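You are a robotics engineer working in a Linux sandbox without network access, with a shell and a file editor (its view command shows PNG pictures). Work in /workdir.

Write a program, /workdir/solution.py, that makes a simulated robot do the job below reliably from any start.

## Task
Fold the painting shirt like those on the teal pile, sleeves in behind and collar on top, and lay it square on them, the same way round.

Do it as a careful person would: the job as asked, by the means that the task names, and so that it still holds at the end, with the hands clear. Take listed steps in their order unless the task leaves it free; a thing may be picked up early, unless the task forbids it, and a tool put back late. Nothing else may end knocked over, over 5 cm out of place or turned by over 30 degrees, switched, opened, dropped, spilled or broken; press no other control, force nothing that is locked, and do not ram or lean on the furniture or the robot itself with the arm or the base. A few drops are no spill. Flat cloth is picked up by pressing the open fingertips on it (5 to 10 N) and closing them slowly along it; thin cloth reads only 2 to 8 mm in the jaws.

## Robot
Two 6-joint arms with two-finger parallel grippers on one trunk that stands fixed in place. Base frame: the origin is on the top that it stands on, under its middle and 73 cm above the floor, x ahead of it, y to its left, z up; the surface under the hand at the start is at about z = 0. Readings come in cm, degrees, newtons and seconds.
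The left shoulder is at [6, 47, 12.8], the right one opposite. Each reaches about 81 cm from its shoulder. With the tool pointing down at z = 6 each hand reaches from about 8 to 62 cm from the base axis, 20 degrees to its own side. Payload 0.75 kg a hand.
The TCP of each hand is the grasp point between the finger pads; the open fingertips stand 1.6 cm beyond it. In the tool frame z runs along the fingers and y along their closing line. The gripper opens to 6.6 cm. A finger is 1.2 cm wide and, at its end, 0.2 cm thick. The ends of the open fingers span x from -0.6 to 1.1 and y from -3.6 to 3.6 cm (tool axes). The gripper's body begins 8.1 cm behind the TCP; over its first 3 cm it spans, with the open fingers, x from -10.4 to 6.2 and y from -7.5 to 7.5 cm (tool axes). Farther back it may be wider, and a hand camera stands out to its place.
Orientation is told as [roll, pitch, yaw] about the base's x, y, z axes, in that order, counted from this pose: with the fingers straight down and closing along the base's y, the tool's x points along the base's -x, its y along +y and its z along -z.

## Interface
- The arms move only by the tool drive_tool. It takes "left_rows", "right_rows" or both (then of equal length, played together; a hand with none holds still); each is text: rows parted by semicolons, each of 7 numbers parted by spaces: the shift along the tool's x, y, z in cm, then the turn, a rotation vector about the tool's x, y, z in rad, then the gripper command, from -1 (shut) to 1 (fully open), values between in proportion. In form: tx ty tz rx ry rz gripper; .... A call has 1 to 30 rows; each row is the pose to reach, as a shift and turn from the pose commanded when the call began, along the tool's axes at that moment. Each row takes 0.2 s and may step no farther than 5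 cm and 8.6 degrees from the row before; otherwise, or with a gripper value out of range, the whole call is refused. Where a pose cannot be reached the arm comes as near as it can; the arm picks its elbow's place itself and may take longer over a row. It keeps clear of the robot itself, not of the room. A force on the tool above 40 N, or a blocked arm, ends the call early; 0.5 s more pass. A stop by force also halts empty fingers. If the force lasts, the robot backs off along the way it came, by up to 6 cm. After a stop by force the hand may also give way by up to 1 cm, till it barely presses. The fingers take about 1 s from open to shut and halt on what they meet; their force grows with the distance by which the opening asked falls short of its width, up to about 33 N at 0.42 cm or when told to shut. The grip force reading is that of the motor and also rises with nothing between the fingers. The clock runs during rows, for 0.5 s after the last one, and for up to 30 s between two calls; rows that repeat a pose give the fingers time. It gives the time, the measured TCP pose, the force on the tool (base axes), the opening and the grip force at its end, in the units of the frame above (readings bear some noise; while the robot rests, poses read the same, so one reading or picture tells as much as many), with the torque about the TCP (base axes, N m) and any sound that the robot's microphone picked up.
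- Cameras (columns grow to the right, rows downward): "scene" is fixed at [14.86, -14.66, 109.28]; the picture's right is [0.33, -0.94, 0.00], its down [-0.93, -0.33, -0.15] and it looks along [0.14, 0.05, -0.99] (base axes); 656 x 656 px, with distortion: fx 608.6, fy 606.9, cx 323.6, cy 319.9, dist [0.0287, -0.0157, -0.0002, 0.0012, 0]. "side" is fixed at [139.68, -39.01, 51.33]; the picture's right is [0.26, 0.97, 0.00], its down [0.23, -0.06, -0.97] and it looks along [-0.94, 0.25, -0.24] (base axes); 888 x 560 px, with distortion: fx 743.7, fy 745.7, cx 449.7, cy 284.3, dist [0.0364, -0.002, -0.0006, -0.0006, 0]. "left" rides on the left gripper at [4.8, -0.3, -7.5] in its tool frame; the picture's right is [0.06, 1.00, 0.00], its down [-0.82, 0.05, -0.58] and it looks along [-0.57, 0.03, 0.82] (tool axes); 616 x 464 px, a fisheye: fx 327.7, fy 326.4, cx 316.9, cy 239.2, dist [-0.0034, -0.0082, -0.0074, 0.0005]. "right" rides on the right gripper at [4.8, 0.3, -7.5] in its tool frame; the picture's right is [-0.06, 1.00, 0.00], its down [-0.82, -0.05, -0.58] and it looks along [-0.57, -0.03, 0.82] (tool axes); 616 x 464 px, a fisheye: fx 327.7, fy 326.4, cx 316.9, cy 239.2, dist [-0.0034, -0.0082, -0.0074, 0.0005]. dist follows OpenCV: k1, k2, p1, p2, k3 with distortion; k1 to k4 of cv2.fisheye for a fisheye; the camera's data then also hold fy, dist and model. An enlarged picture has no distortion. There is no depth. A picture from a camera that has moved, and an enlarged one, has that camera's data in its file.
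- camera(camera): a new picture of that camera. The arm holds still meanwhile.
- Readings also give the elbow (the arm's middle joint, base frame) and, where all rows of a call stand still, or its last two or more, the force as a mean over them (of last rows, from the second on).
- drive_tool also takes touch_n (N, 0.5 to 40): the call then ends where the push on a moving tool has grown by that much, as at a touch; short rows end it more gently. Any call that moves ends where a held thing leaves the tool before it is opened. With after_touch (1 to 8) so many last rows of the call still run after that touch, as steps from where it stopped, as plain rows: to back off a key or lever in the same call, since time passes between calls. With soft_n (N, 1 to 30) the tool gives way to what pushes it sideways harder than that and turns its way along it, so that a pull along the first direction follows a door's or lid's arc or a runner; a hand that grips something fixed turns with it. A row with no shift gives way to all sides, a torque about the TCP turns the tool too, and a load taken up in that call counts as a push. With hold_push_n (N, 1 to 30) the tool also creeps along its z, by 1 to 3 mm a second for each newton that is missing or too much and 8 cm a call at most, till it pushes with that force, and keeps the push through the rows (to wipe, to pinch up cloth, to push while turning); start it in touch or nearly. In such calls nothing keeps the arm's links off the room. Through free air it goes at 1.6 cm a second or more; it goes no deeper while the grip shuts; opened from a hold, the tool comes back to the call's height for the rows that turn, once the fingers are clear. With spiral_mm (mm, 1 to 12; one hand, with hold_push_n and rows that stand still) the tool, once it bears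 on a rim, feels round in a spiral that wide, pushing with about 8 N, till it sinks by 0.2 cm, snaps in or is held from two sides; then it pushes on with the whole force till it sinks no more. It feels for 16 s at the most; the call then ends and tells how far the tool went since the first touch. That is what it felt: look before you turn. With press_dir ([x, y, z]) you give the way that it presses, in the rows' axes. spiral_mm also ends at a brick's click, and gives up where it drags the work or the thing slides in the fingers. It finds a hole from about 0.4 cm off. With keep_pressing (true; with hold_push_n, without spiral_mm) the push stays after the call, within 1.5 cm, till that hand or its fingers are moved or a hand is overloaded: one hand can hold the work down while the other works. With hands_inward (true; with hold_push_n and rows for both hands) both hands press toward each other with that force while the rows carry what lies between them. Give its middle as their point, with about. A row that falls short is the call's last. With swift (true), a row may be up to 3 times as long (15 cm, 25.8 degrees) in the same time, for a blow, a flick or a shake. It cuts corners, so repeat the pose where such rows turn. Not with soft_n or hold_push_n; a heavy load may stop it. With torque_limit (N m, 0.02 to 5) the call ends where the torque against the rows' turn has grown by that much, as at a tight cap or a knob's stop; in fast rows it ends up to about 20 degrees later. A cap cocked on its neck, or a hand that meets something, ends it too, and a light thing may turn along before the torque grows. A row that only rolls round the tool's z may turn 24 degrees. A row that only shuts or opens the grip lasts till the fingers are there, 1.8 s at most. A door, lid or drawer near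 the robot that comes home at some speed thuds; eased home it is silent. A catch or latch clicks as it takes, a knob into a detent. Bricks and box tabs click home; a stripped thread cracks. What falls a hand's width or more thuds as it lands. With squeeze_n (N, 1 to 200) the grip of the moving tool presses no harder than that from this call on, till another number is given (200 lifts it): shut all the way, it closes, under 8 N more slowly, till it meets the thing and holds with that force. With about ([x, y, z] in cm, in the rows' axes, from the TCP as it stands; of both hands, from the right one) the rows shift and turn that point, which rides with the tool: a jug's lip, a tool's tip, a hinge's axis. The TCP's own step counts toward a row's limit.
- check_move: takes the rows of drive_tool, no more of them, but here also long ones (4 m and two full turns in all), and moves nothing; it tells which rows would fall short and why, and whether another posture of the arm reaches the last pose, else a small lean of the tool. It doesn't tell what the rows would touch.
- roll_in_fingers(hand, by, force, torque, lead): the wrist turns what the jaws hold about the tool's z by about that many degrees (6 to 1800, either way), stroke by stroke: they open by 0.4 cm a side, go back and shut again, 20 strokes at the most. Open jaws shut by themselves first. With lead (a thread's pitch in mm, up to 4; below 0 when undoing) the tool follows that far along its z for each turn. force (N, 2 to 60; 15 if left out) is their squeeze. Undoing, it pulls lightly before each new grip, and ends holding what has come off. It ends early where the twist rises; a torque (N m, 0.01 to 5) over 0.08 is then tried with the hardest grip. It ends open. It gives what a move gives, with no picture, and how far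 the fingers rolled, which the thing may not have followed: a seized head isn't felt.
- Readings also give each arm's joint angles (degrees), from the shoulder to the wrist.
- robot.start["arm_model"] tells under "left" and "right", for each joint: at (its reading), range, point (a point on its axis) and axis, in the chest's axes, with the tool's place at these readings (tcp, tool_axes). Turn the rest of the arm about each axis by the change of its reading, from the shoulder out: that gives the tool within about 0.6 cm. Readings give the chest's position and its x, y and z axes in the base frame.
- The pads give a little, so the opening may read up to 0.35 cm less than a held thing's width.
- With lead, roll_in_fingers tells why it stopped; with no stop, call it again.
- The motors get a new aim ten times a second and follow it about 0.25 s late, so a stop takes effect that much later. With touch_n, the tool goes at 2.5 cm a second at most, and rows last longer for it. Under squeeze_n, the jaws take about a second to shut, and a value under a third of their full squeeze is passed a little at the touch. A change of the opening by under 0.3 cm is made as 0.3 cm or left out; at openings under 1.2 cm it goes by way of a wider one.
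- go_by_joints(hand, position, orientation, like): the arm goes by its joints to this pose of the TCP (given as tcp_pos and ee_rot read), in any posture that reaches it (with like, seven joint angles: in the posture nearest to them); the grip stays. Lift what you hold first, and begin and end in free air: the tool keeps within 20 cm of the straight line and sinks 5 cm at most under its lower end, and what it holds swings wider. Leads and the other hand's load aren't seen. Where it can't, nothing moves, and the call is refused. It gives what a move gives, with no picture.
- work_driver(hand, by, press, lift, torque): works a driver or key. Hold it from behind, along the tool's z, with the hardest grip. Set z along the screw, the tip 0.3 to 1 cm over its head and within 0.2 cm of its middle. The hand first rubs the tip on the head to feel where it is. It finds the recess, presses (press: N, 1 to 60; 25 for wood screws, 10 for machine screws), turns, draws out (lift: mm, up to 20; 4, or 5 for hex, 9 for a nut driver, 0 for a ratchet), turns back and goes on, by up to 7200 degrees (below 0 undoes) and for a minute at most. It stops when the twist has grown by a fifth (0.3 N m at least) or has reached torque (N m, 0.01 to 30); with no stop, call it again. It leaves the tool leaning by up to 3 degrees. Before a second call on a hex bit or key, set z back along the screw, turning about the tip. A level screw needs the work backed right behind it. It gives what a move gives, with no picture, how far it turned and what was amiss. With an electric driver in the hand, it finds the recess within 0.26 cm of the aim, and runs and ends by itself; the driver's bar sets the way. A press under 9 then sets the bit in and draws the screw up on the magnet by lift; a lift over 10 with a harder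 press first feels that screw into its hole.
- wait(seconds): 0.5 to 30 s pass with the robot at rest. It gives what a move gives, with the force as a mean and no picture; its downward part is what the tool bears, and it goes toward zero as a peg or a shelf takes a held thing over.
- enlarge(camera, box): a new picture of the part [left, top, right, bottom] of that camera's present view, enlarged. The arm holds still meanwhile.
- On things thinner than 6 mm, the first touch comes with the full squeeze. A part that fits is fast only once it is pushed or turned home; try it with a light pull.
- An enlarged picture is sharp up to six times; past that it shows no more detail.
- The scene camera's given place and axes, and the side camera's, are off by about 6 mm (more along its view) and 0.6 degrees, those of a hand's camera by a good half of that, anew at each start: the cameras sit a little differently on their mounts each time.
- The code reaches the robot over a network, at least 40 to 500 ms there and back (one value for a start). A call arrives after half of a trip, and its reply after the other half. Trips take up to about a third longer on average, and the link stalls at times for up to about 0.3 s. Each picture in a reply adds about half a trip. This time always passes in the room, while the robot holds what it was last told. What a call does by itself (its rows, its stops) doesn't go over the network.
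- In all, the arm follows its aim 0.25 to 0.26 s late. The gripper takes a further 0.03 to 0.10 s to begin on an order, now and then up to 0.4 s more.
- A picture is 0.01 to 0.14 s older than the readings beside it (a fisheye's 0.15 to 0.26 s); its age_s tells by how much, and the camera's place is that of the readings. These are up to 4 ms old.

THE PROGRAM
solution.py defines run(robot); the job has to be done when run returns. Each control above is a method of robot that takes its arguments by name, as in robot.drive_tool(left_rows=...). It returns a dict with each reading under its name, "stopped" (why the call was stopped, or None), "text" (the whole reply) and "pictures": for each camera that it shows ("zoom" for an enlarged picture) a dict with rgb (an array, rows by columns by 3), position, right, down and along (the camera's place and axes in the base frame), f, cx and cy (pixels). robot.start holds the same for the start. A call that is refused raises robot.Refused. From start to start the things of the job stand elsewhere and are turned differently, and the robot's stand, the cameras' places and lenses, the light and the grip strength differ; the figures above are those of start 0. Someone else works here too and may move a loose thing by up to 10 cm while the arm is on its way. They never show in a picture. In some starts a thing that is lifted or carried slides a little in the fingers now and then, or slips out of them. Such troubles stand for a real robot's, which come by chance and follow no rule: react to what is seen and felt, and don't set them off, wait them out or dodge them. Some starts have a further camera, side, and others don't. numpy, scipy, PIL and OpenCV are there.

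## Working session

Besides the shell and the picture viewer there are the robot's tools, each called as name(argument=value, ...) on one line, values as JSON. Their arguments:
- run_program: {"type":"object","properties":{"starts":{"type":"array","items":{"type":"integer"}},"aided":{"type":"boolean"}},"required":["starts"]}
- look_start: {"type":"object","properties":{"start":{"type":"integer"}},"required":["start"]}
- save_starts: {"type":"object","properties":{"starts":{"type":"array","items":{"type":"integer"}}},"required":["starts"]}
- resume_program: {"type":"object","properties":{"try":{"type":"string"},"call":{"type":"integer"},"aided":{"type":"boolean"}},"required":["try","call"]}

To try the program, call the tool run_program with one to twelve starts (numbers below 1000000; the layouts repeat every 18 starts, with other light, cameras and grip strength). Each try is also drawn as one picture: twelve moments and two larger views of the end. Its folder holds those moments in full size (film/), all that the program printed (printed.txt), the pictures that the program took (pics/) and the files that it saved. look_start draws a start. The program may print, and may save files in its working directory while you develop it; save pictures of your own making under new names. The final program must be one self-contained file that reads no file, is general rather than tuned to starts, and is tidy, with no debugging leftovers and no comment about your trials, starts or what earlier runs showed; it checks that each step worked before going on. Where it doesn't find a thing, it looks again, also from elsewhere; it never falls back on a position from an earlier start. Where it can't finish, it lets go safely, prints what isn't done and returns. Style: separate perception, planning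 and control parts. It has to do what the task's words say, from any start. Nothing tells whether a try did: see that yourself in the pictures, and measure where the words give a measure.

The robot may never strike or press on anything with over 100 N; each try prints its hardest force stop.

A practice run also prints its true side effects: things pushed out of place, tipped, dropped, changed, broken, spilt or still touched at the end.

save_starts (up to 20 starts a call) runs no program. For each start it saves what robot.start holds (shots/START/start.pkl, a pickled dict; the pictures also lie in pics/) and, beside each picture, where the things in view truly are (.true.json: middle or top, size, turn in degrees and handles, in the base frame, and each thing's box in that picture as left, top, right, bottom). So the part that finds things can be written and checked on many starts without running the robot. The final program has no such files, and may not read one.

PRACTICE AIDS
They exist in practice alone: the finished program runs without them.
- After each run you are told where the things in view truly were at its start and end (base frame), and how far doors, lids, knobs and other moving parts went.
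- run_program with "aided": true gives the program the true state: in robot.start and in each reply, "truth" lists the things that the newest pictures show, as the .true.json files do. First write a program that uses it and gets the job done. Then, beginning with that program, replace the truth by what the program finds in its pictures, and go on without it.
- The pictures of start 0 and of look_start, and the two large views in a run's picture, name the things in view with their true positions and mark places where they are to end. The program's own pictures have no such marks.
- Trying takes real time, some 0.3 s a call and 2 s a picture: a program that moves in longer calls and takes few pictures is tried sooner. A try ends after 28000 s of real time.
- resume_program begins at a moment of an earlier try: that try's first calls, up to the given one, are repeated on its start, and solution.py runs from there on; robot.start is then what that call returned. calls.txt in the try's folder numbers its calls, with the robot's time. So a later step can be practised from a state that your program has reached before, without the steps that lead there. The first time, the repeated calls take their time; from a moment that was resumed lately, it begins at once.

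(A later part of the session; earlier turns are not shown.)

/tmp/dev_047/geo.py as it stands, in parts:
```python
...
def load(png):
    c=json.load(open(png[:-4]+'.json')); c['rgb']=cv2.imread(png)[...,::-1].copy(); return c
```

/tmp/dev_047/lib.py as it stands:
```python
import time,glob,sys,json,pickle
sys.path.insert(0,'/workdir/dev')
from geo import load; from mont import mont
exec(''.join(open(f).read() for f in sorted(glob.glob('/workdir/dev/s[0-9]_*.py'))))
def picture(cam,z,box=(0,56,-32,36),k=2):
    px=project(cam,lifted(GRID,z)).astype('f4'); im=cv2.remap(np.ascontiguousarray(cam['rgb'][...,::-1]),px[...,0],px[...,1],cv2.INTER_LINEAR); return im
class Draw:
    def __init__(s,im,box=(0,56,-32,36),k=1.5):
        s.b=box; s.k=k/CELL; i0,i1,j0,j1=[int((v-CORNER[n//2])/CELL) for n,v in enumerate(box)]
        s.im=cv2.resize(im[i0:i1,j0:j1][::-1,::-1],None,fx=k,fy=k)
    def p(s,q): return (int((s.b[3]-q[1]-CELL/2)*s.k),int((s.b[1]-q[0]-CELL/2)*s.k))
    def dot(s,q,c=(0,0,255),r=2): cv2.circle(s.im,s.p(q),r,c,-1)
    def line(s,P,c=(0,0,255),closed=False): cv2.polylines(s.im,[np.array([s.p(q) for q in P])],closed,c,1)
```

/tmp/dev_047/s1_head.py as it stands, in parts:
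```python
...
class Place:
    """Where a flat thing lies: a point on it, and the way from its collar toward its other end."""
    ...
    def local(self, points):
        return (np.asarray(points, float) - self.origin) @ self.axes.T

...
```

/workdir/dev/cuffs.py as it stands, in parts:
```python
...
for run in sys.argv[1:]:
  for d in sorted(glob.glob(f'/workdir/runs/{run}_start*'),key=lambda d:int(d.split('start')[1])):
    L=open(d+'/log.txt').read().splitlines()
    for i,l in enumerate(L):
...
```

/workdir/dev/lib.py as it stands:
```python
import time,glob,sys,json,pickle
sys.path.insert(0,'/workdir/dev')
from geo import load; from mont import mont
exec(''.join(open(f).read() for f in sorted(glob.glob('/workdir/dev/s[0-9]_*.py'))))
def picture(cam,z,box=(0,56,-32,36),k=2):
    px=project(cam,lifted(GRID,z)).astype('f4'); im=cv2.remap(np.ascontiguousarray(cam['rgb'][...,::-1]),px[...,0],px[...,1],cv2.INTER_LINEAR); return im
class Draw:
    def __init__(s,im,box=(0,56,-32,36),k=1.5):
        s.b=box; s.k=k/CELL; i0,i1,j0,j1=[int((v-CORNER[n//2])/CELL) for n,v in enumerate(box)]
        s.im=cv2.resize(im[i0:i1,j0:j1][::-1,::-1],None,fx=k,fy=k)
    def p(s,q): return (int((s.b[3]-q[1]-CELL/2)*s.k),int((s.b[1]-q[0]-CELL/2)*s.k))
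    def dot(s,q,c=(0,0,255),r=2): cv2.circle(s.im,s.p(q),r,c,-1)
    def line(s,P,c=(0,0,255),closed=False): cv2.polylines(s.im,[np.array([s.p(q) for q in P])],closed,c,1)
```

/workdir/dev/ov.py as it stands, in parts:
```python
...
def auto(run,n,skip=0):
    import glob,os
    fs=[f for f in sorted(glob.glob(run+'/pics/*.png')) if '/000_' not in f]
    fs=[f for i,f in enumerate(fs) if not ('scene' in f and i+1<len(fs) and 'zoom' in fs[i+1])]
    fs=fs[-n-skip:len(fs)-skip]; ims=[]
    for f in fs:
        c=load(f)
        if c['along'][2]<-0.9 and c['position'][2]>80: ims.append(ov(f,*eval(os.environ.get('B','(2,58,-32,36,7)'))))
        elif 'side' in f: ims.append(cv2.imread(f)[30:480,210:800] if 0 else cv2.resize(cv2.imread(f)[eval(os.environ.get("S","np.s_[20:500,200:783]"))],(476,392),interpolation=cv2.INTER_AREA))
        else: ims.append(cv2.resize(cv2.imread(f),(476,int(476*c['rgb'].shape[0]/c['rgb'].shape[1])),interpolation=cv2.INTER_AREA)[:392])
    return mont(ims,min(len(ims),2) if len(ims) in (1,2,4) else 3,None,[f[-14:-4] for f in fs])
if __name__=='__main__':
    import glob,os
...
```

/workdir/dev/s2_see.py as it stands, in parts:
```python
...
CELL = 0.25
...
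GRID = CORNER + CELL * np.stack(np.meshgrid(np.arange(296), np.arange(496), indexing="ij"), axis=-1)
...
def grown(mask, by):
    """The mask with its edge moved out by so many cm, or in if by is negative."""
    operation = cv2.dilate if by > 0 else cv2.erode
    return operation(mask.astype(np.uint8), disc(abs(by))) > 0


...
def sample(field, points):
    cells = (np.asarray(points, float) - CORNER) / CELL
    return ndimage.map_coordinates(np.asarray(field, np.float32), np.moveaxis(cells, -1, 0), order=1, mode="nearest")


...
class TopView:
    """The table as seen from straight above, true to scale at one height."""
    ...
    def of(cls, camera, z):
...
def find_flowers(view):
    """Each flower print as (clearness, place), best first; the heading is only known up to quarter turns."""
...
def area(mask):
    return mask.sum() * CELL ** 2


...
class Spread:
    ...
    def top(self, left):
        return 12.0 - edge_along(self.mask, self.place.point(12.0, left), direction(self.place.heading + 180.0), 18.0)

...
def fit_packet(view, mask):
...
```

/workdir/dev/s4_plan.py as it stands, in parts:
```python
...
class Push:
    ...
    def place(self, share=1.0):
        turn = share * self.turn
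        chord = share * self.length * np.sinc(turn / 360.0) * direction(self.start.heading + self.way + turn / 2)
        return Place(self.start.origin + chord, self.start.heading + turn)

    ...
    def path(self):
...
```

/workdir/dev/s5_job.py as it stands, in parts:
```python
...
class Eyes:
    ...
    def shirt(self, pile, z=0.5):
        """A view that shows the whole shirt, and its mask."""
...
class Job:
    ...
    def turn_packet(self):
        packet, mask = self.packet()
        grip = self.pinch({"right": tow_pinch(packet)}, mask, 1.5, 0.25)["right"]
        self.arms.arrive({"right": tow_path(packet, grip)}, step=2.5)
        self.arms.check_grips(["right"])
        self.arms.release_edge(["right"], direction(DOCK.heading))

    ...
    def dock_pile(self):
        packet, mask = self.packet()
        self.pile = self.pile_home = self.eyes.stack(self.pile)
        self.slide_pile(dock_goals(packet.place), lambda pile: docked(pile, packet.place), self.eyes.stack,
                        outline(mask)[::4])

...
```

```bash
cd /workdir && grep -h "SIDE\|^FIT" runs/050_start3/log.txt | tail -6| cut -c1-170; echo; grep -h "SIDE\|^FIT" runs/050_start7/log.txt | tail -9 | cut -c1-170; cat > dev/t6.py <<'E'
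from lib import *
import re,os
def scene_for(d,v):
    "the scene picture that belongs to the top view v (call number in its name)"
    n=int(os.path.basename(v)[1:4]); k=0
    calls=[l.split() for l in open(d+'/calls.txt')]
    t=float(calls[n-1][1]); cams=[i for i,c in enumerate(calls[:n]) if c[3]=='camera']
    pics=sorted(f for f in glob.glob(d+'/pics/*.png') if not os.path.basename(f).startswith('000'))
    return pics[len(cams)-1]
if __name__=='__main__':
  tiles=[]
  for run in sys.argv[1:]:
   for d in sorted(glob.glob(f'/workdir/runs/{run}_start*'),key=lambda d:int(d.split('start')[1])):
    for v in sorted(glob.glob(d+'/v*turn_packet.png'))[:1]+sorted(glob.glob(d+'/v*dock_pile.png'))[:1]:
        f=scene_for(d,v); cam=load(f); view=TopView.of(cam,2.5)
        st=re.search(r'stack (\S+)',open(d+'/log.txt').read())[1]; st=eval(st); pile=Place(np.array(st[:2]),st[2])
        mask=view.shirt(pile); p=fit_packet(view,mask)
        if p is None: continue
        n=int(os.path.basename(v)[1:4]); top=re.search(r'look #%d .*top(\S+)'%n,open(d+'/log.txt').read()); top=top and top[1]
        a,u=np.moveaxis(p.place.local(GRID),-1,0)
        fl=grown(view.petals!=0,0.75)|(np.hypot(a-p.flower[0],u-p.flower[1])<2)
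        inner=grown(mask,-1.25)&~fl&(np.hypot((a+p.half[0])/8.5,u/6.8)>1)&(a>-p.half[0]+3)
        sm=lambda s: ndimage.gaussian_filter(view.shade*inner,s/CELL)/np.maximum(ndimage.gaussian_filter(inner*1.,s/CELL),1e-3)
        r=sm(0.3)-sm(1.5); 
        cl=max(c for c,fw in find_flowers(view) if sample(mask,[fw.origin])[0]>.5)
        print(d[-11:],os.path.basename(v)[5:9],'top',top,'clear %.2f'%cl,'petals %.0f'%area((view.petals!=0)&mask),'A.05 %.1f A.08 %.1f A.12 %.1f'%tuple(area(inner&(np.abs(r)>t)) for t in (.05,.08,.12)),'sd %.3f'%view.shade[inner].std(),'flower',p.flower.round(1),(2*p.half).round(1))
        c=p.place.origin; D=Draw(picture(cam,2.5),(max(c[0]-14,-8),max(c[0]-14,-8)+28,c[1]-13,c[1]+13),1.6); im=cv2.resize(D.im,(166,180)); cv2.putText(im,d.split('/')[-1].replace('_start',' ')+' '+str(top),(2,12),0,.45,(0,0,0),1); tiles.append(im)
  while len(tiles)%8: tiles.append(0*tiles[0])
  cv2.imwrite('m1.png',np.vstack([np.hstack(tiles[i:i+8]) for i in range(0,len(tiles),8)]))
E
cd dev; python3 t6.py 047 050
```

```text
FIT [7.3,-2.7,-1.7] cuffs [[13.1,21.3],[12.6,-22.8]]
FIT [5.7,-9.0,1.2] cuffs [[11.9,22.6],[13.8,-21.8]]
FIT [7.1,-6.5,3.1] cuffs [[4.3,11.5],[11.3,-23.6]]
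SIDE off the line 0.76 askew 0.50 uneven 0.21 [11.6,11.4,10.8,10.7,10.6,10.6,10.0] [17.1,22.9,20.8,15.8,15.8,15.7,15.5]
FIT [6.1,9.0,-2.2] cuffs [[3.9,11.6],[10.6,-23.8]]
SIDE off the line 0.73 askew 0.64 uneven 0.27 [11.8,11.5,10.7,10.7,10.4,10.4,10.1] [16.9,23.7,21.0,15.8,15.8,15.8,15.6]

FIT [7.6,-2.1,-0.2] cuffs [[9.6,20.1],[9.5,-21.9]]
FIT [8.2,-1.9,-3.7] cuffs [[7.9,16.7],[11.1,-22.9]]
FIT [8.7,-3.3,-0.6] cuffs [[14.2,20.9],[8.5,-21.5]]
FIT [8.7,-3.3,-0.6] cuffs [[14.2,20.9],[8.8,-21.6]]
FIT [6.0,-8.8,0.1] cuffs [[11.7,22.7],[9.5,-21.5]]
FIT [7.4,-7.0,4.0] cuffs [[4.2,12.5],[8.8,-21.6]]
SIDE off the line 0.58 askew 1.92 uneven 0.24 [12.6,12.2,11.0,10.6,10.0,8.8,7.6] [17.7,21.8,20.4,15.9,15.8,15.5,15.4]
FIT [6.4,9.4,-2.8] cuffs [[3.9,12.3],[10.2,-24.1]]
SIDE off the line 0.57 askew 1.75 uneven 0.29 [12.5,11.9,11.0,10.8,10.1,9.1,7.6] [17.1,24.3,21.2,15.7,15.7,15.6,15.6]
/047_start0 dock top 3.8 clear 0.45 petals 44 A.05 56.8 A.08 27.2 A.12 13.8 sd 0.117 flower [ 4.3 -1. ] [20.8 21.7]
/047_start1 dock top 4.3 clear 0.49 petals 50 A.05 9.6 A.08 2.3 A.12 0.3 sd 0.058 flower [ 5.2 -0.6] [20.1 19.1]
/047_start4 dock top 3.9 clear 0.45 petals 46 A.05 25.0 A.08 9.2 A.12 1.8 sd 0.077 flower [ 4.6 -0.4] [20.8 19.2]
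/047_start7 dock top 4.9 clear 0.39 petals 41 A.05 70.2 A.08 44.4 A.12 21.5 sd 0.153 flower [ 5.9 -0.5] [21.  21.5]
/047_start8 dock top 4.7 clear 0.33 petals 37 A.05 53.2 A.08 23.2 A.12 10.9 sd 0.114 flower [3.8 1. ] [20.4 21.8]
047_start10 dock top 4.5 clear 0.40 petals 41 A.05 13.8 A.08 4.7 A.12 2.2 sd 0.078 flower [ 4.4 -0.2] [18.3 19.9]
/050_start0 turn top 6.6 clear 0.26 petals 32 A.05 55.8 A.08 34.9 A.12 21.0 sd 0.149 flower [5.  0.8] [19.9 19.7]
/050_start0 dock top 6.3 clear 0.25 petals 27 A.05 71.1 A.08 41.9 A.12 20.2 sd 0.187 flower [5.2 1.1] [19.7 20. ]
/050_start1 turn top 4.1 clear 0.47 petals 49 A.05 8.6 A.08 1.5 A.12 0.4 sd 0.059 flower [ 4.7 -1.3] [20.5 18.5]
/050_start1 dock top 4.0 clear 0.43 petals 42 A.05 22.4 A.08 6.3 A.12 1.2 sd 0.089 flower [ 5.9 -0.8] [20.8 18.3]
/050_start3 turn top 3.8 clear 0.45 petals 46 A.05 15.0 A.08 4.7 A.12 2.1 sd 0.060 flower [5.1 0.3] [20.9 21. ]
/050_start4 turn top 4.3 clear 0.38 petals 41 A.05 29.9 A.08 19.1 A.12 10.3 sd 0.111 flower [ 4.2 -0. ] [20.3 18.8]
/050_start4 dock top 4.0 clear 0.37 petals 36 A.05 52.6 A.08 26.3 A.12 8.8 sd 0.116 flower [5.4 0. ] [20.3 18.7]
/050_start5 turn top 5.7 clear 0.18 petals 28 A.05 53.6 A.08 34.6 A.12 18.6 sd 0.143 flower [ 4.9 -1.6] [19.7 19.2]
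/050_start6 turn top 5.0 clear 0.48 petals 48 A.05 24.5 A.08 8.1 A.12 1.9 sd 0.086 flower [ 5. -1.] [19.9 18.9]
/050_start8 turn top 4.4 clear 0.40 petals 42 A.05 7.8 A.08 2.0 A.12 0.3 sd 0.060 flower [3.6 0. ] [19.7 18.9]
/050_start9 turn top 4.3 clear 0.44 petals 48 A.05 24.8 A.08 5.9 A.12 1.5 sd 0.074 flower [ 4.8 -0.1] [20.5 19. ]
050_start10 turn top 3.8 clear 0.40 petals 42 A.05 19.8 A.08 10.6 A.12 6.6 sd 0.127 flower [3.8 0.3] [17.8 20.4]
```

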